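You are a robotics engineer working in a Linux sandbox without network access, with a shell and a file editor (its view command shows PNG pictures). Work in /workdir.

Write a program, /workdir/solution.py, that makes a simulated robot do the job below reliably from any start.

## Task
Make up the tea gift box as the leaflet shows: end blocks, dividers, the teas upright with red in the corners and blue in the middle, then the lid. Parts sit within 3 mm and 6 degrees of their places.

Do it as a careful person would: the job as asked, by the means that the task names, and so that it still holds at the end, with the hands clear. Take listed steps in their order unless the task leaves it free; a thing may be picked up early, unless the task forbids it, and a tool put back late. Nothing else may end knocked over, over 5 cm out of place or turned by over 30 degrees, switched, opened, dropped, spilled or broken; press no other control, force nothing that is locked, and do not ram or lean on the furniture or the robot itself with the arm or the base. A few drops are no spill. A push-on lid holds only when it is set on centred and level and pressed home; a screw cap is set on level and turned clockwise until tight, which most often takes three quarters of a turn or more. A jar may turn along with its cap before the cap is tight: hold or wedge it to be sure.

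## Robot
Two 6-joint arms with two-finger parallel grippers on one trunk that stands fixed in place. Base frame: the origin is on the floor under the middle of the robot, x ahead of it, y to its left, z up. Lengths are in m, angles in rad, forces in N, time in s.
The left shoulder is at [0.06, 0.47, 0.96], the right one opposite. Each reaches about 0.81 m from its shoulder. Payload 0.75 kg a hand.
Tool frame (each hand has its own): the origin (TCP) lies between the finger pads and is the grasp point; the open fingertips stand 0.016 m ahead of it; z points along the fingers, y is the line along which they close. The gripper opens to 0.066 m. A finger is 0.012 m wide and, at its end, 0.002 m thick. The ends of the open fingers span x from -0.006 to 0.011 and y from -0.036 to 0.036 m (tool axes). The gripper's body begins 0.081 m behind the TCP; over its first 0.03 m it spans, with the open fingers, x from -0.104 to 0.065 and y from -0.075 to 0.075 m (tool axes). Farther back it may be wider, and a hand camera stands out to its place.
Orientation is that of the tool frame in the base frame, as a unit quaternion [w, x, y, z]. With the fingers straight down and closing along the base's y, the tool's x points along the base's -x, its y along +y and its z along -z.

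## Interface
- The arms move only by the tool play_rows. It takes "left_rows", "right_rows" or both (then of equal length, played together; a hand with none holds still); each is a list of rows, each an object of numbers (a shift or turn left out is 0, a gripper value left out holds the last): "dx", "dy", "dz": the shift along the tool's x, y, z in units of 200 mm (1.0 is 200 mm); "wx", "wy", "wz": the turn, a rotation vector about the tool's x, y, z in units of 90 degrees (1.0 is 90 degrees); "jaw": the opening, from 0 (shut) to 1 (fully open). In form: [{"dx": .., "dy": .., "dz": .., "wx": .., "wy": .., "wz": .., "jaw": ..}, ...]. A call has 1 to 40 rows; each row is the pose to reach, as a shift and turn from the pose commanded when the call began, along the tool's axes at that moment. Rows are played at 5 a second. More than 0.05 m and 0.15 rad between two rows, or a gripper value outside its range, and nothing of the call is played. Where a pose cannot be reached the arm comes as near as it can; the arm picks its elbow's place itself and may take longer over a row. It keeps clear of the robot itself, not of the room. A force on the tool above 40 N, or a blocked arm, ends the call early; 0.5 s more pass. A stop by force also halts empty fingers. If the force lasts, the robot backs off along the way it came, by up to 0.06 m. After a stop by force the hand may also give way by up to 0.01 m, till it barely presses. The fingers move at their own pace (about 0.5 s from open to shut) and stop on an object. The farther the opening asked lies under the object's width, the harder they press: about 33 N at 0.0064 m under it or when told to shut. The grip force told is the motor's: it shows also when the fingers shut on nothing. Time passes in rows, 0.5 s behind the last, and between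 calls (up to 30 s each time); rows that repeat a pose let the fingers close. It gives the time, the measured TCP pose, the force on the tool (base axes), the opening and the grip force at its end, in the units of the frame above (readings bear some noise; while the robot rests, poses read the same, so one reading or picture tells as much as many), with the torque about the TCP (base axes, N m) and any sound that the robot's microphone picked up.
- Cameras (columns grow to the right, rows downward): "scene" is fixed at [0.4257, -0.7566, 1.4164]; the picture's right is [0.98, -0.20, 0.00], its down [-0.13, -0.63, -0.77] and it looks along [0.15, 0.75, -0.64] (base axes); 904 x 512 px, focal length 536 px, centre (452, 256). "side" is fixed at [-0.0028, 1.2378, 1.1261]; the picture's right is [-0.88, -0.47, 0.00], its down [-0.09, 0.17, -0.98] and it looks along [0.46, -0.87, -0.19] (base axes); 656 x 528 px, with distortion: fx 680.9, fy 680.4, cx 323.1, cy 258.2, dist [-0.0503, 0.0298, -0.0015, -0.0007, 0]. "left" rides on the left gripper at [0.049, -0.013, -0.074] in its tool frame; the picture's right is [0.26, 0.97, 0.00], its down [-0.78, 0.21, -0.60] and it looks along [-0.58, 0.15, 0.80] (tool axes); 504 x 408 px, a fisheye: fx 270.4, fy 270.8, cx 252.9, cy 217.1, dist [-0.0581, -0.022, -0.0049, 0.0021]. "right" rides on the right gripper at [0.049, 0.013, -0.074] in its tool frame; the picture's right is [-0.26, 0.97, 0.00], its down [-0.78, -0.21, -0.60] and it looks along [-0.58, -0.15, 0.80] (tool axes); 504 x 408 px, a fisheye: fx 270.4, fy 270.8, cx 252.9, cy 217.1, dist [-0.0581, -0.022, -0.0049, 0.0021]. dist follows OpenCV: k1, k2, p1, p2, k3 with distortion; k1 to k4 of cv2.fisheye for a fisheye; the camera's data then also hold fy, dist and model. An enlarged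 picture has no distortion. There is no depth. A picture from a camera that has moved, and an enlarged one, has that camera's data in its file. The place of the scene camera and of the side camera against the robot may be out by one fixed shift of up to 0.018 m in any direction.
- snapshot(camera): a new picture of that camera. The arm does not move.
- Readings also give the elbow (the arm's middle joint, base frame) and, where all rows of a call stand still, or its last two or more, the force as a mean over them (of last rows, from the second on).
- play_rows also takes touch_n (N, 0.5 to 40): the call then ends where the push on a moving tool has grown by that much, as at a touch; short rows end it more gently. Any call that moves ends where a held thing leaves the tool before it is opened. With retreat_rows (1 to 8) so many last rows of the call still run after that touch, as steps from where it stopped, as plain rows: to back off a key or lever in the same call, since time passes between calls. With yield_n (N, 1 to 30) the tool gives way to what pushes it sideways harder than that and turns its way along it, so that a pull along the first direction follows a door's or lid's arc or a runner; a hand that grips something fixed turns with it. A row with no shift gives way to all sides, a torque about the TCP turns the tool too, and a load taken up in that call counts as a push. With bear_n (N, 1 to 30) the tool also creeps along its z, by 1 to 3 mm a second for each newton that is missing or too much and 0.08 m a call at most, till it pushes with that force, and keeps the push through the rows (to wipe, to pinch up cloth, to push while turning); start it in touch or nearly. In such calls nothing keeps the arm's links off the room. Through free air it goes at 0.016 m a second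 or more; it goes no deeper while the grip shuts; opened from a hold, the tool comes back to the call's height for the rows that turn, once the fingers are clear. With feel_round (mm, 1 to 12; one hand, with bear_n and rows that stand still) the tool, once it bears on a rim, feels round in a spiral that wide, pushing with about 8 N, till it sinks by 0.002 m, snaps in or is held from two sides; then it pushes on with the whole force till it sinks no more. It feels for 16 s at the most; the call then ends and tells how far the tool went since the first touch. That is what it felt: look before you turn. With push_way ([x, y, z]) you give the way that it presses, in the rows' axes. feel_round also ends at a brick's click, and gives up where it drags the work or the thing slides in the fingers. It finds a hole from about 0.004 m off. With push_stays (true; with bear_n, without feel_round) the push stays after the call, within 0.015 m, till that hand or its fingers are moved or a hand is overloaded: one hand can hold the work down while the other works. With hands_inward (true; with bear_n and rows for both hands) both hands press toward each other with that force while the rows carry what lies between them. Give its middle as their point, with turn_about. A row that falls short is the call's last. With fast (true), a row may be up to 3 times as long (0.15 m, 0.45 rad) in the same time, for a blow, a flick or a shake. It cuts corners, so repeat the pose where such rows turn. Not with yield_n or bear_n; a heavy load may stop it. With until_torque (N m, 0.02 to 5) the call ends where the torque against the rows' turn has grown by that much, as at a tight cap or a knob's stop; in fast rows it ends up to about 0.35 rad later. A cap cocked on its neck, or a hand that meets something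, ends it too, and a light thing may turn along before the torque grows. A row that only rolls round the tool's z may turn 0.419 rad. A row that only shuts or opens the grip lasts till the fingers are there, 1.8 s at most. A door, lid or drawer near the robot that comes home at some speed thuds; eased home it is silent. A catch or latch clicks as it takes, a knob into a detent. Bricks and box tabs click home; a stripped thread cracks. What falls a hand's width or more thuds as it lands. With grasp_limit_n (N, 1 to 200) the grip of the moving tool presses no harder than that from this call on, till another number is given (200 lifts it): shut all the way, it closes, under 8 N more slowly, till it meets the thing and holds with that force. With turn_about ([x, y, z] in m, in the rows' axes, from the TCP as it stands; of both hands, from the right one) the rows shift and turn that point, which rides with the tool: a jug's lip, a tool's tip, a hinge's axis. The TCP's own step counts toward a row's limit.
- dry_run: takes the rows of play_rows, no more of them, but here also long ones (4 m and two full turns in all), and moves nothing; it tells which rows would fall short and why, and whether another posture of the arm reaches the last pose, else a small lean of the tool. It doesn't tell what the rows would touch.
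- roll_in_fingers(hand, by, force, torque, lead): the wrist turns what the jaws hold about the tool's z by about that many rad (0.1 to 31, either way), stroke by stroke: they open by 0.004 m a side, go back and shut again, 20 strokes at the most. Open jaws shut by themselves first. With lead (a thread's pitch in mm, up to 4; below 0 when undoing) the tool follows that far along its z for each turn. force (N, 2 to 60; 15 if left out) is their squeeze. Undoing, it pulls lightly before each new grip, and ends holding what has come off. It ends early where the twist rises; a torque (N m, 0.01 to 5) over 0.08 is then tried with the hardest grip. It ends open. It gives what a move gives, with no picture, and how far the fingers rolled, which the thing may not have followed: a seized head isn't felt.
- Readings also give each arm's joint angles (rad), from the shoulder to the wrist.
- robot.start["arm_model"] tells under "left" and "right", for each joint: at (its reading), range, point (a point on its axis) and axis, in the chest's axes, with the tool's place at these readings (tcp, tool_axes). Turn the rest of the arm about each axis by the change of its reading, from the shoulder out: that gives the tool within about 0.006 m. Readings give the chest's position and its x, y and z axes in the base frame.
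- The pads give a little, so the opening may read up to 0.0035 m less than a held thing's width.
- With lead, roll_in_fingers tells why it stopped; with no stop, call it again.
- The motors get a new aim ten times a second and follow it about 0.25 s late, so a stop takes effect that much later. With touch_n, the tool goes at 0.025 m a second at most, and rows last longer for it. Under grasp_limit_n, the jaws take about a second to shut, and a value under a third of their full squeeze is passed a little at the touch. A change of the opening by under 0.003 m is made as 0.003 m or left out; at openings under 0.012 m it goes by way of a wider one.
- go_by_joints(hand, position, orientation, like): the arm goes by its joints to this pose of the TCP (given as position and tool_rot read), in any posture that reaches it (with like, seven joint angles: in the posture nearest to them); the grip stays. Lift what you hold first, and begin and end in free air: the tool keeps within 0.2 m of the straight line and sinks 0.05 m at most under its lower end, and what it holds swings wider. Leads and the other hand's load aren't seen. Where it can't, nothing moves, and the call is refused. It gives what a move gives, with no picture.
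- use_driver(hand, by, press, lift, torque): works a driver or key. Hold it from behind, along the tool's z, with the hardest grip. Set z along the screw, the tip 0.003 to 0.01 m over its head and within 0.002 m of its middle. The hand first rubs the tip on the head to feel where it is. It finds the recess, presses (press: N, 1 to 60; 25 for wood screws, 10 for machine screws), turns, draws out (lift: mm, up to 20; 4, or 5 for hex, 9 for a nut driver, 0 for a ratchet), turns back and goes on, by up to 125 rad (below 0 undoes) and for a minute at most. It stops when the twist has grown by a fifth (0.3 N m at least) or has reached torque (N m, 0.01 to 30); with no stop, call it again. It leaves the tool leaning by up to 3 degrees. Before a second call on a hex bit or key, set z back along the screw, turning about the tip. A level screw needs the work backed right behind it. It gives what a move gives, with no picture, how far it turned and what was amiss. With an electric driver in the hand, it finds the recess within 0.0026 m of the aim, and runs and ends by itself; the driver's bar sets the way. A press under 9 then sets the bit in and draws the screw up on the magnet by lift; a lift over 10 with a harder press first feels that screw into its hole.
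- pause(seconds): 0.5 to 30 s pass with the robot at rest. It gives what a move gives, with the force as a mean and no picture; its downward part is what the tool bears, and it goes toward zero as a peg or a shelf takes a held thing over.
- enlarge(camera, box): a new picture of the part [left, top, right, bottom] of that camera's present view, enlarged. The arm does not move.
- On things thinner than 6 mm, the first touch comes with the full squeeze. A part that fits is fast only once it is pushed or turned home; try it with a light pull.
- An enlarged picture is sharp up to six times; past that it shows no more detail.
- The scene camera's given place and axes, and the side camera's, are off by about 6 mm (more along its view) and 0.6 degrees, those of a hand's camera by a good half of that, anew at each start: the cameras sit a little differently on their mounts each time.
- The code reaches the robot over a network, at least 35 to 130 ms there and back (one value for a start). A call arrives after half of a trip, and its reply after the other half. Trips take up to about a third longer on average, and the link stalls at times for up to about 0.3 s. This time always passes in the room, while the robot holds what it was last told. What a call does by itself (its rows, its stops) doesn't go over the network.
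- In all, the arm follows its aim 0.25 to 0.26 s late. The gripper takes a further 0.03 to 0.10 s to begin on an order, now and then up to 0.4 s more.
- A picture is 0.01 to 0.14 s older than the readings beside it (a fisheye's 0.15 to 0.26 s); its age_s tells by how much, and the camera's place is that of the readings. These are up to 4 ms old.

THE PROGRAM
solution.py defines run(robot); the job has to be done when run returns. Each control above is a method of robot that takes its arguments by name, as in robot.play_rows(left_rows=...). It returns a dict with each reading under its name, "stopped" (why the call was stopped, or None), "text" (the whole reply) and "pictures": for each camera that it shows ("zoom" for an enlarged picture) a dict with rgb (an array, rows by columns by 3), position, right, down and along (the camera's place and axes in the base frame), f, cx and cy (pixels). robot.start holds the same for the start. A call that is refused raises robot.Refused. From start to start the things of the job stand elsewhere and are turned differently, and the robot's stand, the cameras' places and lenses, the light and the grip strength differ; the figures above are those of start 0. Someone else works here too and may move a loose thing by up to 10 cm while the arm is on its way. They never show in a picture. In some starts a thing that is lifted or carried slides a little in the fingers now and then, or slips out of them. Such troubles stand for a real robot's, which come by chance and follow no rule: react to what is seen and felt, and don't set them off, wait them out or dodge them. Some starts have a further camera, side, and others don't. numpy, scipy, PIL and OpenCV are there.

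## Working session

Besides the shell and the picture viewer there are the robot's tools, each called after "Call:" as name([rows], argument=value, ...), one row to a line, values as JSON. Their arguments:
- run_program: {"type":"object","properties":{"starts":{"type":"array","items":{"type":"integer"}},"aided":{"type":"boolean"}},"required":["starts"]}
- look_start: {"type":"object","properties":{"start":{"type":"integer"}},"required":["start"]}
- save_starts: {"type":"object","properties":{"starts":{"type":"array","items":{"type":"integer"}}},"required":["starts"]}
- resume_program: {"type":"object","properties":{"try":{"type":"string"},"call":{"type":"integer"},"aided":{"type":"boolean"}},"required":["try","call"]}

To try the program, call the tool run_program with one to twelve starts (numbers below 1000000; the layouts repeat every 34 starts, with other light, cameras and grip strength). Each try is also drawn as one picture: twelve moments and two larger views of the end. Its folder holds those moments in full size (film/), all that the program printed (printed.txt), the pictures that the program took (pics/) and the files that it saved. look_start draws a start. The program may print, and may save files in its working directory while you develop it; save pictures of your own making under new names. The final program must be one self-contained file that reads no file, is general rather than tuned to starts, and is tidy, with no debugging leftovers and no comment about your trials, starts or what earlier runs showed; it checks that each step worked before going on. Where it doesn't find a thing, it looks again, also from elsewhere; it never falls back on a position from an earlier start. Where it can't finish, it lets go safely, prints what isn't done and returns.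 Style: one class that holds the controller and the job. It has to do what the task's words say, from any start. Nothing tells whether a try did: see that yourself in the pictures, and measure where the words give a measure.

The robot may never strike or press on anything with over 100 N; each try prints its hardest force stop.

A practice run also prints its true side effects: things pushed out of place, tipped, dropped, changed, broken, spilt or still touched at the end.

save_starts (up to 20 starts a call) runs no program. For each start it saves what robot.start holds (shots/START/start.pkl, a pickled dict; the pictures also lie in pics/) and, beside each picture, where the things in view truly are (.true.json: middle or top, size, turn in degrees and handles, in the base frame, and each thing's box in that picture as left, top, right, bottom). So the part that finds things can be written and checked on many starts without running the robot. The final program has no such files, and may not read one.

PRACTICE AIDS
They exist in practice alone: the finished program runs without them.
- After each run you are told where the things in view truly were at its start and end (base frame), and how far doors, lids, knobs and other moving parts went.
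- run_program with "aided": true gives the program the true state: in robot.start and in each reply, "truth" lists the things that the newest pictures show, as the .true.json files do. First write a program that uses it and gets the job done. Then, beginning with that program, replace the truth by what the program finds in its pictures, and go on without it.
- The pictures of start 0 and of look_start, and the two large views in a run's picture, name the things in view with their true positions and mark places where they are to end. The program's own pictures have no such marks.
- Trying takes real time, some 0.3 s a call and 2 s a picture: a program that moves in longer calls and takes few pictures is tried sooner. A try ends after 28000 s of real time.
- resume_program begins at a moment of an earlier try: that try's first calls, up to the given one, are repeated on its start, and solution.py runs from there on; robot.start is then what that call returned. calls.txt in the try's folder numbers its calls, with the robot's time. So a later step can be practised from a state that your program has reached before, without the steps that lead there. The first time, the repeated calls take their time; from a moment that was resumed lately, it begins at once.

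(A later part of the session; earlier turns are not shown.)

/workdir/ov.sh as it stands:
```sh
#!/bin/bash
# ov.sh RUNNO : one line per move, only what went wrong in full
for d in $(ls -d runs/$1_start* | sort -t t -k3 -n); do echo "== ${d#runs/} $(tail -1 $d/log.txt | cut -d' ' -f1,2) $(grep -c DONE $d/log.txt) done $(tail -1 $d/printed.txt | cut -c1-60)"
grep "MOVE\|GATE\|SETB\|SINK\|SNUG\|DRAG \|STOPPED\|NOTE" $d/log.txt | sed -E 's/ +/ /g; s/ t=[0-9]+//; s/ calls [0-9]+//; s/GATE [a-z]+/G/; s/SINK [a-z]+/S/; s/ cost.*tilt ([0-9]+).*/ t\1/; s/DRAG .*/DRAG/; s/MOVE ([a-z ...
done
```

Call:
run_program(starts=[97,98,99,100,101,102,103,104,105,106,107,108])

```text
start 97: the program ran to its end; ended at 1025 s after 973 calls; force stops 0; side effects: none; picture: runs/033_start97/film.png
truly, at the start (base frame, m): tea gift box middle [0.39, 0.046, 0.76], turned -40.0 degrees; grooved end block middle [0.621, 0.049, 0.768], turned -180.0 degrees; grooved end block middle [0.638, -0.421, 0.768], turned -115.0 degrees; long divider middle [0.306, 0.265, 0.768], turned -76.0 degrees; cross divider middle [0.337, 0.273, 0.768], turned -76.0 degrees; long divider middle [0.368, 0.28, 0.768], turned -76.0 degrees; cross divider middle [0.399, 0.288, 0.768], turned -76.0 degrees; little tea carton middle [0.44, -0.276, 0.766], turned -172.0 degrees; tea tube middle [0.571, -0.515, 0.766], turned -100.0 degrees; little tea carton middle [0.433, -0.515, 0.766], turned 57.0 degrees; tea tube middle [0.426, -0.405, 0.766], turned 153.0 degrees; little tea carton middle [0.619, -0.16, 0.766], turned 156.0 degrees; tea tube middle [0.641, -0.288, 0.766], turned 167.0 degrees; little tea carton middle [0.476, -0.204, 0.766], turned 26.0 degrees; tea tube middle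 [0.314, -0.145, 0.766], turned -100.0 degrees; little tea carton middle [0.736, -0.304, 0.766], turned -109.0 degrees
truly, at the end (base frame, m): tea gift box middle [0.388, -0.017, 0.76], turned -113.0 degrees; grooved end block middle [0.417, 0.052, 0.772], turned 68.0 degrees; grooved end block middle [0.358, -0.088, 0.772], turned -113.0 degrees; long divider middle [0.409, -0.027, 0.762], turned -113.0 degrees; cross divider middle [0.397, 0.004, 0.762], turned 157.0 degrees; long divider middle [0.366, -0.009, 0.762], turned -113.0 degrees; cross divider middle [0.379, -0.04, 0.762], turned 158.0 degrees; little tea carton middle [0.413, -0.079, 0.77], turned -112.0 degrees; tea tube middle [0.433, -0.036, 0.77], turned -48.0 degrees; little tea carton middle [0.362, 0.044, 0.77], turned 158.0 degrees; tea tube middle [0.369, -0.06, 0.77], turned -169.0 degrees; little tea carton middle [0.387, -0.017, 0.77], turned 158.0 degrees; tea tube middle [0.406, 0.026, 0.77], turned -147.0 degrees; little tea carton middle [0.326, -0.042, 0.77], turned 68.0 degrees; tea tube middle [0.344, 0.0, 0.77], turned -92.0 degrees; little tea carton middle [0.45, 0.006, 0.77], turned -23.0 degrees
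Setback: the red does not go in
The gift box is made up.

start 98: the program ran to its end; ended at 884 s after 869 calls; force stops 0; side effects: none; picture: runs/033_start98/film.png
truly, at the start (base frame, m): tea gift box middle [0.407, 0.007, 0.76], turned 78.0 degrees; grooved end block middle [0.586, 0.06, 0.768], turned 89.0 degrees; grooved end block middle [0.413, -0.159, 0.768], turned 101.0 degrees; long divider middle [0.31, 0.288, 0.768], turned -95.0 degrees; cross divider middle [0.341, 0.285, 0.768], turned -95.0 degrees; long divider middle [0.373, 0.282, 0.768], turned -95.0 degrees; cross divider middle [0.405, 0.279, 0.768], turned -95.0 degrees; little tea carton middle [0.453, -0.226, 0.766], turned -58.0 degrees; tea tube middle [0.361, -0.28, 0.766], turned -90.0 degrees; little tea carton middle [0.482, -0.384, 0.766], turned -155.0 degrees; tea tube middle [0.478, -0.498, 0.766], turned -115.0 degrees; little tea carton middle [0.641, -0.121, 0.766], turned 105.0 degrees; tea tube middle [0.544, -0.057, 0.766], turned -23.0 degrees; little tea carton middle [0.533, -0.287, 0.766], turned 33.0 degrees; tea tube middle [0.524, -0.177, 0.766], turned 83.0 degrees; little tea carton middle [0.343, -0.397, 0.766], turned 144.0 degrees
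truly, at the end (base frame, m): tea gift box middle [0.39, -0.051, 0.76], turned -54.0 degrees; grooved end block middle [0.436, -0.113, 0.772], turned -54.0 degrees; grooved end block middle [0.346, 0.011, 0.772], turned 126.0 degrees; long divider middle [0.372, -0.065, 0.762], turned -54.0 degrees; cross divider middle [0.404, -0.07, 0.762], turned -143.0 degrees; long divider middle [0.409, -0.037, 0.762], turned -54.0 degrees; cross divider middle [0.377, -0.032, 0.762], turned -143.0 degrees; little tea carton middle [0.382, -0.116, 0.77], turned 37.0 degrees; tea tube middle [0.353, -0.077, 0.77], turned -77.0 degrees; little tea carton middle [0.326, -0.042, 0.77], turned -54.0 degrees; tea tube middle [0.418, -0.088, 0.77], turned -26.0 degrees; little tea carton middle [0.39, -0.051, 0.77], turned 126.0 degrees; tea tube middle [0.428, -0.023, 0.77], turned 8.0 degrees; little tea carton middle [0.401, 0.014, 0.77], turned 36.0 degrees; tea tube middle [0.363, -0.013, 0.77], turned 143.0 degrees; little tea carton middle [0.456, -0.059, 0.77], turned 37.0 degrees
The gift box is made up.

start 99: the program ran to its end; ended at 1091 s after 962 calls; force stops 0; side effects: none; picture: runs/033_start99/film.png
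truly, at the start (base frame, m): tea gift box middle [0.561, 0.018, 0.76], turned -89.0 degrees; grooved end block middle [0.7, 0.144, 0.768], turned -175.0 degrees; grooved end block middle [0.569, -0.224, 0.768], turned -96.0 degrees; long divider middle [0.348, 0.291, 0.768], turned -79.0 degrees; cross divider middle [0.379, 0.297, 0.768], turned -79.0 degrees; long divider middle [0.411, 0.303, 0.768], turned -79.0 degrees; cross divider middle [0.442, 0.309, 0.768], turned -79.0 degrees; little tea carton middle [0.375, -0.44, 0.766], turned 77.0 degrees; tea tube middle [0.627, -0.164, 0.766], turned 47.0 degrees; little tea carton middle [0.529, -0.301, 0.766], turned 89.0 degrees; tea tube middle [0.581, -0.477, 0.766], turned -32.0 degrees; little tea carton middle [0.365, -0.162, 0.766], turned 105.0 degrees; tea tube middle [0.527, -0.12, 0.766], turned -130.0 degrees; little tea carton middle [0.362, 0.036, 0.766], turned -144.0 degrees; tea tube middle [0.774, -0.352, 0.766], turned 162.0 degrees; little tea carton middle [0.662, -0.479, 0.766], turned -171.0 degrees
truly, at the end (base frame, m): tea gift box middle [0.419, -0.012, 0.76], turned 77.0 degrees; grooved end block middle [0.402, -0.087, 0.772], turned -103.0 degrees; grooved end block middle [0.437, 0.063, 0.772], turned 77.0 degrees; long divider middle [0.397, -0.006, 0.762], turned 77.0 degrees; cross divider middle [0.425, 0.011, 0.762], turned 167.0 degrees; long divider middle [0.442, -0.017, 0.762], turned 77.0 degrees; cross divider middle [0.414, -0.034, 0.762], turned 167.0 degrees; little tea carton middle [0.363, -0.047, 0.77], turned 167.0 degrees; tea tube middle [0.465, -0.023, 0.77], turned 65.0 degrees; little tea carton middle [0.454, -0.068, 0.77], turned 167.0 degrees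; tea tube middle [0.409, -0.058, 0.77], turned 25.0 degrees; little tea carton middle [0.421, -0.011, 0.77], turned 167.0 degrees; tea tube middle [0.373, -0.002, 0.77], turned -102.0 degrees; little tea carton middle [0.385, 0.045, 0.77], turned 167.0 degrees; tea tube middle [0.43, 0.036, 0.77], turned -166.0 degrees; little tea carton middle [0.475, 0.024, 0.77], turned -103.0 degrees
The gift box is made up.

start 100: the program ran to its end; ended at 952 s after 896 calls; force stops 0; side effects: none; picture: runs/033_start100/film.png
truly, at the start (base frame, m): tea gift box middle [0.561, -0.027, 0.76], turned 151.0 degrees; grooved end block middle [0.647, -0.163, 0.768], turned -89.0 degrees; grooved end block middle [0.706, -0.295, 0.768], turned 45.0 degrees; long divider middle [0.403, 0.25, 0.768], turned -85.0 degrees; cross divider middle [0.435, 0.253, 0.768], turned -85.0 degrees; long divider middle [0.467, 0.256, 0.768], turned -85.0 degrees; cross divider middle [0.499, 0.259, 0.768], turned -85.0 degrees; little tea carton middle [0.494, -0.386, 0.766], turned 40.0 degrees; tea tube middle [0.385, -0.204, 0.766], turned 146.0 degrees; little tea carton middle [0.585, -0.258, 0.766], turned -55.0 degrees; tea tube middle [0.593, -0.339, 0.766], turned -168.0 degrees; little tea carton middle [0.578, -0.451, 0.766], turned 161.0 degrees; tea tube middle [0.7, -0.456, 0.766], turned -1.0 degrees; little tea carton middle [0.459, -0.203, 0.766], turned 11.0 degrees; tea tube middle [0.598, -0.533, 0.766], turned -96.0 degrees; little tea carton middle [0.443, -0.295, 0.766], turned -36.0 degrees
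truly, at the end (base frame, m): tea gift box middle [0.452, -0.061, 0.76], turned 82.0 degrees; grooved end block middle [0.442, -0.138, 0.772], turned -98.0 degrees; grooved end block middle [0.463, 0.016, 0.772], turned 82.0 degrees; long divider middle [0.429, -0.057, 0.762], turned -98.0 degrees; cross divider middle [0.449, -0.083, 0.762], turned 173.0 degrees; long divider middle [0.476, -0.063, 0.762], turned -98.0 degrees; cross divider middle [0.456, -0.037, 0.762], turned 173.0 degrees; little tea carton middle [0.398, -0.102, 0.77], turned 83.0 degrees; tea tube middle [0.446, -0.107, 0.77], turned -143.0 degrees; little tea carton middle [0.505, -0.019, 0.77], turned -7.0 degrees; tea tube middle [0.499, -0.066, 0.77], turned -146.0 degrees; little tea carton middle [0.452, -0.059, 0.77], turned -97.0 degrees; tea tube middle [0.458, -0.013, 0.77], turned 69.0 degrees; little tea carton middle [0.412, -0.007, 0.77], turned -7.0 degrees; tea tube middle [0.405, -0.055, 0.77], turned -44.0 degrees; little tea carton middle [0.493, -0.112, 0.77], turned -8.0 degrees
Setback: the yellow has moved
The gift box is made up.

start 101: the program ran to its end; ended at 1356 s after 1235 calls; force stops 0; side effects: none; picture: runs/033_start101/film.png
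truly, at the start (base frame, m): tea gift box middle [0.549, 0.052, 0.76], turned 97.0 degrees; grooved end block middle [0.639, -0.08, 0.768], turned 88.0 degrees; grooved end block middle [0.603, -0.16, 0.768], turned 72.0 degrees; long divider middle [0.303, 0.332, 0.768], turned -93.0 degrees; cross divider middle [0.335, 0.33, 0.768], turned -93.0 degrees; long divider middle [0.367, 0.328, 0.768], turned -93.0 degrees; cross divider middle [0.399, 0.326, 0.768], turned -93.0 degrees; little tea carton middle [0.321, -0.35, 0.766], turned -180.0 degrees; tea tube middle [0.313, -0.022, 0.766], turned 48.0 degrees; little tea carton middle [0.318, -0.16, 0.766], turned 92.0 degrees; tea tube middle [0.426, -0.072, 0.766], turned -173.0 degrees; little tea carton middle [0.549, -0.419, 0.766], turned 37.0 degrees; tea tube middle [0.725, -0.239, 0.766], turned -115.0 degrees; little tea carton middle [0.446, -0.394, 0.766], turned 139.0 degrees; tea tube middle [0.39, -0.286, 0.766], turned 25.0 degrees; little tea carton middle [0.653, -0.298, 0.766], turned -65.0 degrees
truly, at the end (base frame, m): tea gift box middle [0.372, -0.019, 0.76], turned -85.0 degrees; grooved end block middle [0.379, -0.096, 0.772], turned -85.0 degrees; grooved end block middle [0.367, 0.057, 0.772], turned 96.0 degrees; long divider middle [0.396, -0.018, 0.762], turned -85.0 degrees; cross divider middle [0.37, 0.004, 0.762], turned 5.0 degrees; long divider middle [0.349, -0.022, 0.762], turned -85.0 degrees; cross divider middle [0.375, -0.043, 0.762], turned 5.0 degrees; little tea carton middle [0.33, -0.07, 0.77], turned -85.0 degrees; tea tube middle [0.325, -0.023, 0.77], turned 31.0 degrees; little tea carton middle [0.321, 0.023, 0.77], turned 95.0 degrees; tea tube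 middle [0.42, -0.014, 0.77], turned 178.0 degrees; little tea carton middle [0.372, -0.018, 0.77], turned 95.0 degrees; tea tube middle [0.368, 0.027, 0.77], turned -58.0 degrees; little tea carton middle [0.423, -0.063, 0.77], turned -174.0 degrees; tea tube middle [0.377, -0.065, 0.77], turned 97.0 degrees; little tea carton middle [0.416, 0.031, 0.77], turned 5.0 degrees
Setback: a red is not found
Setback: a pose is beyond the right arm
Setback: a pose is beyond the right arm
Setback: the yellow is not seen where it should be
The gift box is made up.

start 102: the program ran to its end; ended at 1076 s after 1013 calls; force stops 0; side effects: none; picture: runs/033_start102/film.png
truly, at the start (base frame, m): tea gift box middle [0.53, 0.131, 0.76], turned -30.0 degrees; grooved end block middle [0.699, 0.091, 0.768], turned 22.0 degrees; grooved end block middle [0.699, -0.129, 0.768], turned -76.0 degrees; long divider middle [0.407, 0.381, 0.768], turned -99.0 degrees; cross divider middle [0.438, 0.376, 0.768], turned -99.0 degrees; long divider middle [0.47, 0.371, 0.768], turned -99.0 degrees; cross divider middle [0.502, 0.366, 0.768], turned -99.0 degrees; little tea carton middle [0.416, -0.375, 0.766], turned -68.0 degrees; tea tube middle [0.593, -0.057, 0.766], turned 158.0 degrees; little tea carton middle [0.705, -0.269, 0.766], turned 84.0 degrees; tea tube middle [0.491, -0.064, 0.766], turned -93.0 degrees; little tea carton middle [0.612, -0.373, 0.766], turned -101.0 degrees; tea tube middle [0.575, -0.281, 0.766], turned 64.0 degrees; little tea carton middle [0.426, -0.125, 0.766], turned 89.0 degrees; tea tube middle [0.431, -0.284, 0.766], turned 129.0 degrees; little tea carton middle [0.582, -0.138, 0.766], turned -157.0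 degrees
truly, at the end (base frame, m): tea gift box middle [0.475, -0.016, 0.76], turned 91.0 degrees; grooved end block middle [0.473, 0.062, 0.772], turned 91.0 degrees; grooved end block middle [0.475, -0.093, 0.772], turned -89.0 degrees; long divider middle [0.45, -0.016, 0.762], turned -89.0 degrees; cross divider middle [0.474, 0.008, 0.762], turned 1.0 degrees; long divider middle [0.498, -0.015, 0.762], turned -90.0 degrees; cross divider middle [0.475, -0.039, 0.762], turned 1.0 degrees; little tea carton middle [0.521, -0.063, 0.77], turned 1.0 degrees; tea tube middle [0.472, 0.031, 0.77], turned -172.0 degrees; little tea carton middle [0.427, 0.031, 0.77], turned -179.0 degrees; tea tube middle [0.523, -0.015, 0.77], turned -123.0 degrees; little tea carton middle [0.474, -0.014, 0.77], turned 1.0 degrees; tea tube middle [0.427, -0.016, 0.77], turned 102.0 degrees; little tea carton middle [0.428, -0.065, 0.77], turned -179.0 degrees; tea tube middle [0.475, -0.064, 0.77], turned -169.0 degrees; little tea carton middle [0.521, 0.032, 0.77], turned 2.0 degrees
Setback: the red has moved
Setback: the fingers did not shut on the red
The gift box is made up.

start 103: the program ran to its end; ended at 1008 s after 937 calls; force stops 0; side effects: none; picture: runs/033_start103/film.png
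truly, at the start (base frame, m): tea gift box middle [0.503, 0.044, 0.76], turned 119.0 degrees; grooved end block middle [0.538, -0.121, 0.768], turned -81.0 degrees; grooved end block middle [0.564, -0.184, 0.768], turned -98.0 degrees; long divider middle [0.321, 0.311, 0.768], turned -73.0 degrees; cross divider middle [0.352, 0.321, 0.768], turned -73.0 degrees; long divider middle [0.382, 0.33, 0.768], turned -73.0 degrees; cross divider middle [0.413, 0.339, 0.768], turned -73.0 degrees; little tea carton middle [0.514, -0.252, 0.766], turned -113.0 degrees; tea tube middle [0.367, -0.333, 0.766], turned 167.0 degrees; little tea carton middle [0.506, -0.327, 0.766], turned -176.0 degrees; tea tube middle [0.339, -0.198, 0.766], turned 131.0 degrees; little tea carton middle [0.332, -0.473, 0.766], turned 179.0 degrees; tea tube middle [0.357, -0.112, 0.766], turned -155.0 degrees; little tea carton middle [0.351, 0.12, 0.766], turned -176.0 degrees; tea tube middle [0.599, -0.247, 0.766], turned -46.0 degrees; little tea carton middle [0.29, 0.027, 0.766], turned -143.0 degrees
truly, at the end (base frame, m): tea gift box middle [0.416, -0.029, 0.76], turned -142.0 degrees; grooved end block middle [0.477, 0.019, 0.772], turned 39.0 degrees; grooved end block middle [0.356, -0.078, 0.772], turned -141.0 degrees; long divider middle [0.431, -0.048, 0.762], turned -141.0 degrees; cross divider middle [0.435, -0.015, 0.762], turned -51.0 degrees; long divider middle [0.401, -0.012, 0.762], turned -141.0 degrees; cross divider middle [0.398, -0.045, 0.762], turned -52.0 degrees; little tea carton middle [0.351, -0.023, 0.77], turned -142.0 degrees; tea tube middle [0.379, -0.058, 0.77], turned 176.0 degrees; little tea carton middle [0.407, -0.096, 0.77], turned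 -141.0 degrees; tea tube middle [0.445, -0.068, 0.77], turned 133.0 degrees; little tea carton middle [0.416, -0.029, 0.77], turned -142.0 degrees; tea tube middle [0.452, -0.001, 0.77], turned 117.0 degrees; little tea carton middle [0.423, 0.034, 0.77], turned -141.0 degrees; tea tube middle [0.387, 0.007, 0.77], turned -7.0 degrees; little tea carton middle [0.483, -0.038, 0.77], turned -142.0 degrees
The gift box is made up.

start 104: the program ran to its end; ended at 1198 s after 1049 calls; force stops 0; side effects: none; picture: runs/033_start104/film.png
truly, at the start (base frame, m): tea gift box middle [0.568, 0.108, 0.76], turned -50.0 degrees; grooved end block middle [0.485, -0.111, 0.768], turned 94.0 degrees; grooved end block middle [0.504, -0.386, 0.768], turned 97.0 degrees; long divider middle [0.351, 0.328, 0.768], turned -78.0 degrees; cross divider middle [0.382, 0.335, 0.768], turned -78.0 degrees; long divider middle [0.413, 0.341, 0.768], turned -78.0 degrees; cross divider middle [0.445, 0.348, 0.768], turned -78.0 degrees; little tea carton middle [0.464, -0.199, 0.766], turned -21.0 degrees; tea tube middle [0.36, -0.012, 0.766], turned 82.0 degrees; little tea carton middle [0.302, -0.213, 0.766], turned 157.0 degrees; tea tube middle [0.324, -0.307, 0.766], turned 84.0 degrees; little tea carton middle [0.766, -0.303, 0.766], turned -47.0 degrees; tea tube middle [0.373, -0.104, 0.766], turned -27.0 degrees; little tea carton middle [0.503, -0.454, 0.766], turned -13.0 degrees; tea tube middle [0.444, -0.309, 0.766], turned -18.0 degrees; little tea carton middle [0.642, -0.327, 0.766], turned -62.0 degrees
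truly, at the end (base frame, m): tea gift box middle [0.364, 0.053, 0.76], turned -89.0 degrees; grooved end block middle [0.366, -0.024, 0.772], turned -89.0 degrees; grooved end block middle [0.362, 0.13, 0.772], turned 92.0 degrees; long divider middle [0.341, 0.052, 0.762], turned -89.0 degrees; cross divider middle [0.363, 0.076, 0.762], turned 1.0 degrees; long divider middle [0.387, 0.053, 0.762], turned -88.0 degrees; cross divider middle [0.365, 0.029, 0.762], turned 2.0 degrees; little tea carton middle [0.412, 0.008, 0.77], turned 92.0 degrees; tea tube middle [0.411, 0.054, 0.77], turned 46.0 degrees; little tea carton middle [0.411, 0.103, 0.77], turned 2.0 degrees; tea tube middle [0.363, 0.1, 0.77], turned -136.0 degrees; little tea carton middle [0.276, 0.216, 0.76], turned 90.0 degrees; tea tube middle [0.317, 0.053, 0.77], turned 6.0 degrees; little tea carton middle [0.318, 0.004, 0.77], turned 91.0 degrees; tea tube middle [0.366, 0.006, 0.77], turned 36.0 degrees; little tea carton middle [0.317, 0.099, 0.77], turned 1.0 degrees
Setback: the fingers did not shut on the blue
Setback: the fingers did not shut on the blue
Setback: stopped in row 29 (right hand): the held thing left the tool; the commanded pose is now the measured one
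The gift box is made up.

start 105: the program ran to its end; ended at 1306 s after 1261 calls; force stops 0; side effects: none; picture: runs/033_start105/film.png
truly, at the start (base frame, m): tea gift box middle [0.496, 0.148, 0.76], turned 1.0 degrees; grooved end block middle [0.642, 0.015, 0.768], turned -10.0 degrees; grooved end block middle [0.572, -0.185, 0.768], turned 133.0 degrees; long divider middle [0.387, 0.344, 0.768], turned -94.0 degrees; cross divider middle [0.419, 0.341, 0.768], turned -94.0 degrees; long divider middle [0.451, 0.339, 0.768], turned -94.0 degrees; cross divider middle [0.483, 0.337, 0.768], turned -94.0 degrees; little tea carton middle [0.498, -0.313, 0.766], turned 129.0 degrees; tea tube middle [0.745, -0.338, 0.766], turned 68.0 degrees; little tea carton middle [0.351, -0.356, 0.766], turned 112.0 degrees; tea tube middle [0.515, 0.0, 0.766], turned -156.0 degrees; little tea carton middle [0.617, -0.329, 0.766], turned -168.0 degrees; tea tube middle [0.423, -0.07, 0.766], turned -177.0 degrees; little tea carton middle [0.59, -0.437, 0.766], turned 127.0 degrees; tea tube middle [0.439, -0.21, 0.766], turned 137.0 degrees; little tea carton middle [0.469, -0.48, 0.766], turned 35.0 degrees
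truly, at the end (base frame, m): tea gift box middle [0.427, -0.035, 0.76], turned -82.0 degrees; grooved end block middle [0.438, -0.111, 0.772], turned -82.0 degrees; grooved end block middle [0.416, 0.041, 0.772], turned 98.0 degrees; long divider middle [0.403, -0.038, 0.762], turned -82.0 degrees; cross divider middle [0.43, -0.058, 0.762], turned -172.0 degrees; long divider middle [0.45, -0.032, 0.762], turned -82.0 degrees; cross divider middle [0.423, -0.012, 0.762], turned -173.0 degrees; little tea carton middle [0.387, -0.087, 0.77], turned -172.0 degrees; tea tube middle [0.42, 0.011, 0.77], turned 115.0 degrees; little tea carton middle [0.373, 0.004, 0.77], turned -82.0 degrees; tea tube middle [0.472, -0.03, 0.77], turned -146.0 degrees; little tea carton middle [0.427, -0.035, 0.77], turned -172.0 degrees; tea tube middle [0.381, -0.042, 0.77], turned -176.0 degrees; little tea carton middle [0.479, -0.074, 0.77], turned -172.0 degrees; tea tube middle [0.432, -0.082, 0.77], turned -125.0 degrees; little tea carton middle [0.466, 0.017, 0.77], turned -82.0 degrees
Setback: stopped in row 11 (right hand): the held thing left the tool; the commanded pose is now the measured one
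Setback: the red is not seen where it should be
Setback: the red is not seen where it should be
Setback: stopped in row 3 (right hand): the held thing left the tool; the commanded pose is now the measured one
Setback: the red is not seen where it should be
Setback: the red is not seen where it should be
Setback: the red is not seen where it should be
Setback: the red does not go in
Setback: a pose is beyond the right arm
Setback: the red does not go in
Setback: the red does not go in
The gift box is made up.

start 106: the program ran to its end; ended at 883 s after 913 calls; force stops 0; side effects: none; picture: runs/033_start106/film.png
truly, at the start (base frame, m): tea gift box middle [0.401, 0.038, 0.76], turned 159.0 degrees; grooved end block middle [0.581, -0.11, 0.768], turned 85.0 degrees; grooved end block middle [0.572, -0.171, 0.768], turned -97.0 degrees; long divider middle [0.296, 0.312, 0.768], turned -91.0 degrees; cross divider middle [0.328, 0.312, 0.768], turned -91.0 degrees; long divider middle [0.36, 0.311, 0.768], turned -91.0 degrees; cross divider middle [0.392, 0.31, 0.768], turned -91.0 degrees; little tea carton middle [0.458, -0.268, 0.766], turned -108.0 degrees; tea tube middle [0.458, -0.162, 0.766], turned 173.0 degrees; little tea carton middle [0.554, -0.29, 0.766], turned 110.0 degrees; tea tube middle [0.398, -0.374, 0.766], turned -111.0 degrees; little tea carton middle [0.505, -0.373, 0.766], turned 97.0 degrees; tea tube middle [0.574, -0.383, 0.766], turned -93.0 degrees; little tea carton middle [0.372, -0.126, 0.766], turned 38.0 degrees; tea tube middle [0.647, -0.336, 0.766], turned -80.0 degrees; little tea carton middle [0.336, -0.458, 0.766], turned -162.0 degrees
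truly, at the end (base frame, m): tea gift box middle [0.397, -0.002, 0.76], turned 162.0 degrees; grooved end block middle [0.325, 0.023, 0.772], turned 162.0 degrees; grooved end block middle [0.471, -0.026, 0.772], turned -18.0 degrees; long divider middle [0.406, 0.021, 0.762], turned -18.0 degrees; cross divider middle [0.421, -0.009, 0.762], turned -108.0 degrees; long divider middle [0.391, -0.024, 0.762], turned -18.0 degrees; cross divider middle [0.376, 0.006, 0.762], turned -108.0 degrees; little tea carton middle [0.427, -0.061, 0.77], turned 162.0 degrees; tea tube middle [0.352, 0.012, 0.77], turned 138.0 degrees; little tea carton middle [0.368, 0.058, 0.77], turned 161.0 degrees; tea tube middle [0.383, -0.047, 0.77], turned -77.0 degrees; little tea carton middle [0.399, -0.001, 0.77], turned 162.0 degrees; tea tube middle [0.412, 0.043, 0.77], turned -59.0 degrees; little tea carton middle [0.457, 0.029, 0.77], turned 72.0 degrees; tea tube middle [0.442, -0.018, 0.77], turned -97.0 degrees; little tea carton middle [0.338, -0.032, 0.77], turned 162.0 degrees
Setback: the cross does not go in
The gift box is made up.

start 107: the program ran to its end; ended at 1133 s after 1024 calls; force stops 0; side effects: none; picture: runs/033_start107/film.png
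truly, at the start (base frame, m): tea gift box middle [0.585, 0.132, 0.76], turned 84.0 degrees; grooved end block middle [0.388, 0.093, 0.768], turned -3.0 degrees; grooved end block middle [0.65, -0.119, 0.768], turned -10.0 degrees; long divider middle [0.341, 0.303, 0.768], turned -92.0 degrees; cross divider middle [0.373, 0.302, 0.768], turned -92.0 degrees; long divider middle [0.405, 0.301, 0.768], turned -92.0 degrees; cross divider middle [0.437, 0.3, 0.768], turned -92.0 degrees; little tea carton middle [0.56, -0.155, 0.766], turned 26.0 degrees; tea tube middle [0.373, -0.132, 0.766], turned -11.0 degrees; little tea carton middle [0.42, -0.325, 0.766], turned 109.0 degrees; tea tube middle [0.426, -0.044, 0.766], turned -81.0 degrees; little tea carton middle [0.694, -0.346, 0.766], turned -37.0 degrees; tea tube middle [0.652, -0.266, 0.766], turned -95.0 degrees; little tea carton middle [0.417, -0.221, 0.766], turned -67.0 degrees; tea tube middle [0.524, -0.257, 0.766], turned 90.0 degrees; little tea carton middle [0.346, -0.044, 0.766], turned -7.0 degrees
truly, at the end (base frame, m): tea gift box middle [0.439, 0.065, 0.76], turned 144.0 degrees; grooved end block middle [0.378, 0.11, 0.772], turned 144.0 degrees; grooved end block middle [0.501, 0.019, 0.772], turned -36.0 degrees; long divider middle [0.426, 0.046, 0.762], turned -36.0 degrees; cross divider middle [0.458, 0.051, 0.762], turned -126.0 degrees; long divider middle [0.453, 0.084, 0.762], turned -36.0 degrees; cross divider middle [0.42, 0.079, 0.762], turned -126.0 degrees; little tea carton middle [0.505, 0.075, 0.77], turned 54.0 degrees; tea tube middle [0.412, 0.027, 0.77], turned -3.0 degrees; little tea carton middle [0.451, 0.0, 0.77], turned 144.0 degrees; tea tube middle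 [0.467, 0.103, 0.77], turned 3.0 degrees; little tea carton middle [0.44, 0.065, 0.77], turned 54.0 degrees; tea tube middle [0.475, 0.037, 0.77], turned -109.0 degrees; little tea carton middle [0.374, 0.055, 0.77], turned -36.0 degrees; tea tube middle [0.401, 0.092, 0.77], turned -126.0 degrees; little tea carton middle [0.429, 0.131, 0.77], turned 54.0 degrees
The gift box is made up.

start 108: the program ran to its end; ended at 701 s after 653 calls; force stops 0; side effects: none; picture: runs/033_start108/film.png
truly, at the start (base frame, m): tea gift box middle [0.498, -0.017, 0.76], turned 87.0 degrees; grooved end block middle [0.577, -0.227, 0.768], turned 107.0 degrees; grooved end block middle [0.646, -0.42, 0.768], turned -111.0 degrees; long divider middle [0.31, 0.214, 0.768], turned -81.0 degrees; cross divider middle [0.342, 0.219, 0.768], turned -81.0 degrees; long divider middle [0.374, 0.225, 0.768], turned -81.0 degrees; cross divider middle [0.405, 0.23, 0.768], turned -81.0 degrees; little tea carton middle [0.367, -0.303, 0.766], turned -108.0 degrees; tea tube middle [0.316, -0.227, 0.766], turned -57.0 degrees; little tea carton middle [0.51, -0.38, 0.766], turned 112.0 degrees; tea tube middle [0.345, -0.522, 0.766], turned -27.0 degrees; little tea carton middle [0.383, -0.437, 0.766], turned 27.0 degrees; tea tube middle [0.289, -0.38, 0.766], turned -72.0 degrees; little tea carton middle [0.363, -0.032, 0.766], turned -112.0 degrees; tea tube middle [0.42, -0.194, 0.766], turned 87.0 degrees; little tea carton middle [0.604, -0.541, 0.766], turned -115.0 degrees
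truly, at the end (base frame, m): tea gift box middle [0.496, 0.0, 0.76], turned 78.0 degrees; grooved end block middle [0.512, 0.075, 0.772], turned 78.0 degrees; grooved end block middle [0.479, -0.076, 0.772], turned -102.0 degrees; long divider middle [0.519, -0.006, 0.762], turned 78.0 degrees; cross divider middle [0.4, -0.12, 0.758], turned 159.0 degrees; long divider middle [0.472, 0.003, 0.762], turned -102.0 degrees; cross divider middle [0.501, 0.022, 0.762], turned -12.0 degrees; little tea carton middle [0.367, -0.303, 0.766], turned -108.0 degrees; tea tube middle [0.316, -0.227, 0.766], turned -57.0 degrees; little tea carton middle [0.51, -0.38, 0.766], turned 112.0 degrees; tea tube middle [0.345, -0.522, 0.766], turned -27.0 degrees; little tea carton middle [0.383, -0.437, 0.766], turned 27.0 degrees; tea tube middle [0.289, -0.38, 0.766], turned -72.0 degrees; little tea carton middle [0.363, -0.032, 0.766], turned -112.0 degrees; tea tube middle [0.42, -0.194, 0.766], turned 87.0 degrees; little tea carton middle [0.604, -0.541, 0.766], turned -115.0 degrees
Setback: the cross does not go in
Setback: the cross does not go in
Setback: the cross does not go in
Setback: the cross does not go in
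Setback: the cross does not go in
Setback: the cross does not go in
Setback: the cross does not go in
Setback: the cross does not go in
Setback: the cross does not go in
Not done, still to be put in: cross, yellow, yellow, yellow, yellow, blue, red, red, red, red, lid
```

```bash
cd /workdir; ./ov.sh 033 | grep -v "^ [a-zA-Z]" | grep -v "M lon.*S 5 ok$" | grep -v "M [a-z]* [lr][0-9]* t-*[0-9]* |\( G [0-9]* [okX]* |\)* S [0-9]* ok$" | cut -c1-210; python t_end.py 033 | head -11; cat v/p1.txt | cut -c1-150; wc -l v/p1.err
```

```text
== 033_start97 #973 t=1025 17 done The gift box is made up.
  #800 M red r14 t21 | G 60 ok | G 40 ok | S 17 X | !red does not go in | NOTE again 1 | G 60 ok | G 40 ok | S 21 ok
== 033_start98 #869 t=884 16 done The gift box is made up.
== 033_start99 #962 t=1091 19 done The gift box is made up.
== 033_start100 #896 t=952 17 done The gift box is made up.
  #409 M yel r6 t7 | !yellow has moved
== 033_start101 #1235 t=1356 20 done The gift box is made up.
   | !a red is not found
  #206 M blo r0 t28 | G 40 ok | !a pose is beyond the right arm | NOTE again 1 | G 40 ok | !a pose is beyond the right arm | NOTE again 2
  #264 M yel rNone t0 | !yellow is not seen | NOTE survey right 1 ['yellow']
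== 033_start102 #1013 t=1076 20 done The gift box is made up.
  #431 M red rNone t7 | !red has moved
  #880 M red rNone t39 | !fingers did not shut on the red
== 033_start103 #937 t=1008 17 done The gift box is made up.
== 033_start104 #1049 t=1198 16 done The gift box is made up.
  #642 M blu rNone t45 | !fingers did not shut on the blue
  #651 M blu rNone t45 | !fingers did not shut on the blue
  #665 M blu rNone t51 | STOP | !SLIP | NOTE survey left 1 ['blue'] | NOTE survey left 4 ['blue'] | NOTE survey right 5 ['blue'] | NOTE survey left 4 ['blue'] | NOTE survey right 5 ['blue'] | NOTE survey left 4
== 033_start105 #1261 t=1306 22 done The gift box is made up.
  #710 M red r11 t7 | STOP | !SLIP | NOTE survey right 1 ['red'] | NOTE survey left 4 ['red'] | NOTE survey right 5 ['red']
  #759 M red r11 t7 | !red is not seen | NOTE survey right 1 ['red']
  #768 M red r11 t7 | !red is not seen | NOTE survey right 1 ['red']
  #777 M red r11 t7 | STOP | !SLIP | NOTE survey right 1 ['red']
  #887 M red r13 t21 | !red is not seen
  #892 M red r13 t21 | !red is not seen | NOTE survey right 1 ['red']
  #901 M red r14 t0 | !red is not seen | NOTE survey right 1 ['red']
  #910 M red r13 t21 | G 60 ok | G 40 ok | S 5 X | !red does not go in | NOTE again 1 | !a pose is beyond the right arm | NOTE again 2
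  #1031 M red r13 t21 | G 60 ok | G 40 ok | S 13 X | !red does not go in | NOTE again 1 | G 60 ok | G 40 X | G 40 X | G 40 X | G 40 X | G 40 X | G 40 X | !red does not go in | NOTE again 2
== 033_start106 #913 t=883 16 done The gift box is made up.
  #254 M cro l5 t7 | G 40 X | G 40 ok | S 5 X | !cross does not go in | NOTE again 1 | G 40 ok | S 5 ok
== 033_start107 #1024 t=1132 20 done The gift box is made up.
  #658 M yel r6 t35 | G 60 ok | G 40 ok | S 25 ok | NOTE survey right 1 ['blue']
== 033_start108 #653 t=701 5 done Not done, still to be put in: cross, yellow, yellow, yellow,
  #354 M cro l5 t28 | G 40 ok | S 5 X | !cross does not go in | NOTE again 1 | G 40 ok | S 5 X | !cross does not go in | NOTE again 2 | G 40 ok | S 5 X | !cross does not go in | NOTE again 3 | G 40 ok | S 5 X |
033_start97 grid x -0.5 y +0.3 | max blo 2.0 div 1.2 yel 1.3 blu 0.7 red 2.3
033_start98 grid x +0.4 y +0.2 | max blo 2.1 div 1.1 yel 1.3 blu 0.1 red 1.4
033_start99 grid x -0.8 y -0.1 | max blo 1.1 div 1.1 yel 2.3 blu 1.8 red 1.3
033_start100 grid x +0.6 y +0.3 | max blo 1.4 div 0.7 yel 1.7 blu 1.2 red 2.0
033_start101 grid x -0.9 y +0.1 | max blo 2.7 div 1.1 yel 2.3 blu 2.8 red 1.5
033_start102 grid x -0.0 y +0.1 | max blo 0.8 div 0.5 yel 2.3 blu 1.4 red 1.4
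033_start103 grid x -0.6 y -0.2 | max blo 0.5 div 1.2 yel 1.5 blu 0.7 red 2.1
033_start104 grid x +1.4 y +0.2 | max blo 2.0 div 1.8 yel 2.0 blu 2.4 red 1.5
033_start105 grid x -0.2 y -0.4 | max blo 1.4 div 0.9 yel 1.7 blu 0.7 red 1.0
033_start106 grid x +0.2 y -0.2 | max blo 0.8 div 0.8 yel 1.5 blu 1.5 red 1.1
033_start107 grid x -0.2 y -0.1 | max blo 1.7 div 0.7 yel 1.5 blu 1.9 red 2.1
114 True 24 yeR1 yeR2 yeR3 blR1 reR1 reR1 reR5 reR5 liL6
120 False 15 crL0 Sye4 D(16cm,-84,c0) yeL0 yeR1 yeR2 FAIL e yellow FAIL e yellow FAIL e yellow
127 False 22 yeR2 yeR3 blR2 reR2 reR2 reL6 FAIL  the red FAIL  the red FAIL  the red
133 False 19 crL1 Sre4 D(14cm,-47,c0) yeR0 yeR1 yeR3 FAIL e yellow FAIL e yellow FAIL e yellow
148 True 27 yeR1 yeL2 yeR2 blR2 reR1 reR1 reR4 reR7 liL3
167 False 19 crL1 Sre4 D(19cm,-43,c0) yeR0 yeR1 yeR1 FAIL e yellow FAIL e yellow FAIL e yellow
ran 71
71 v/p1.err
```

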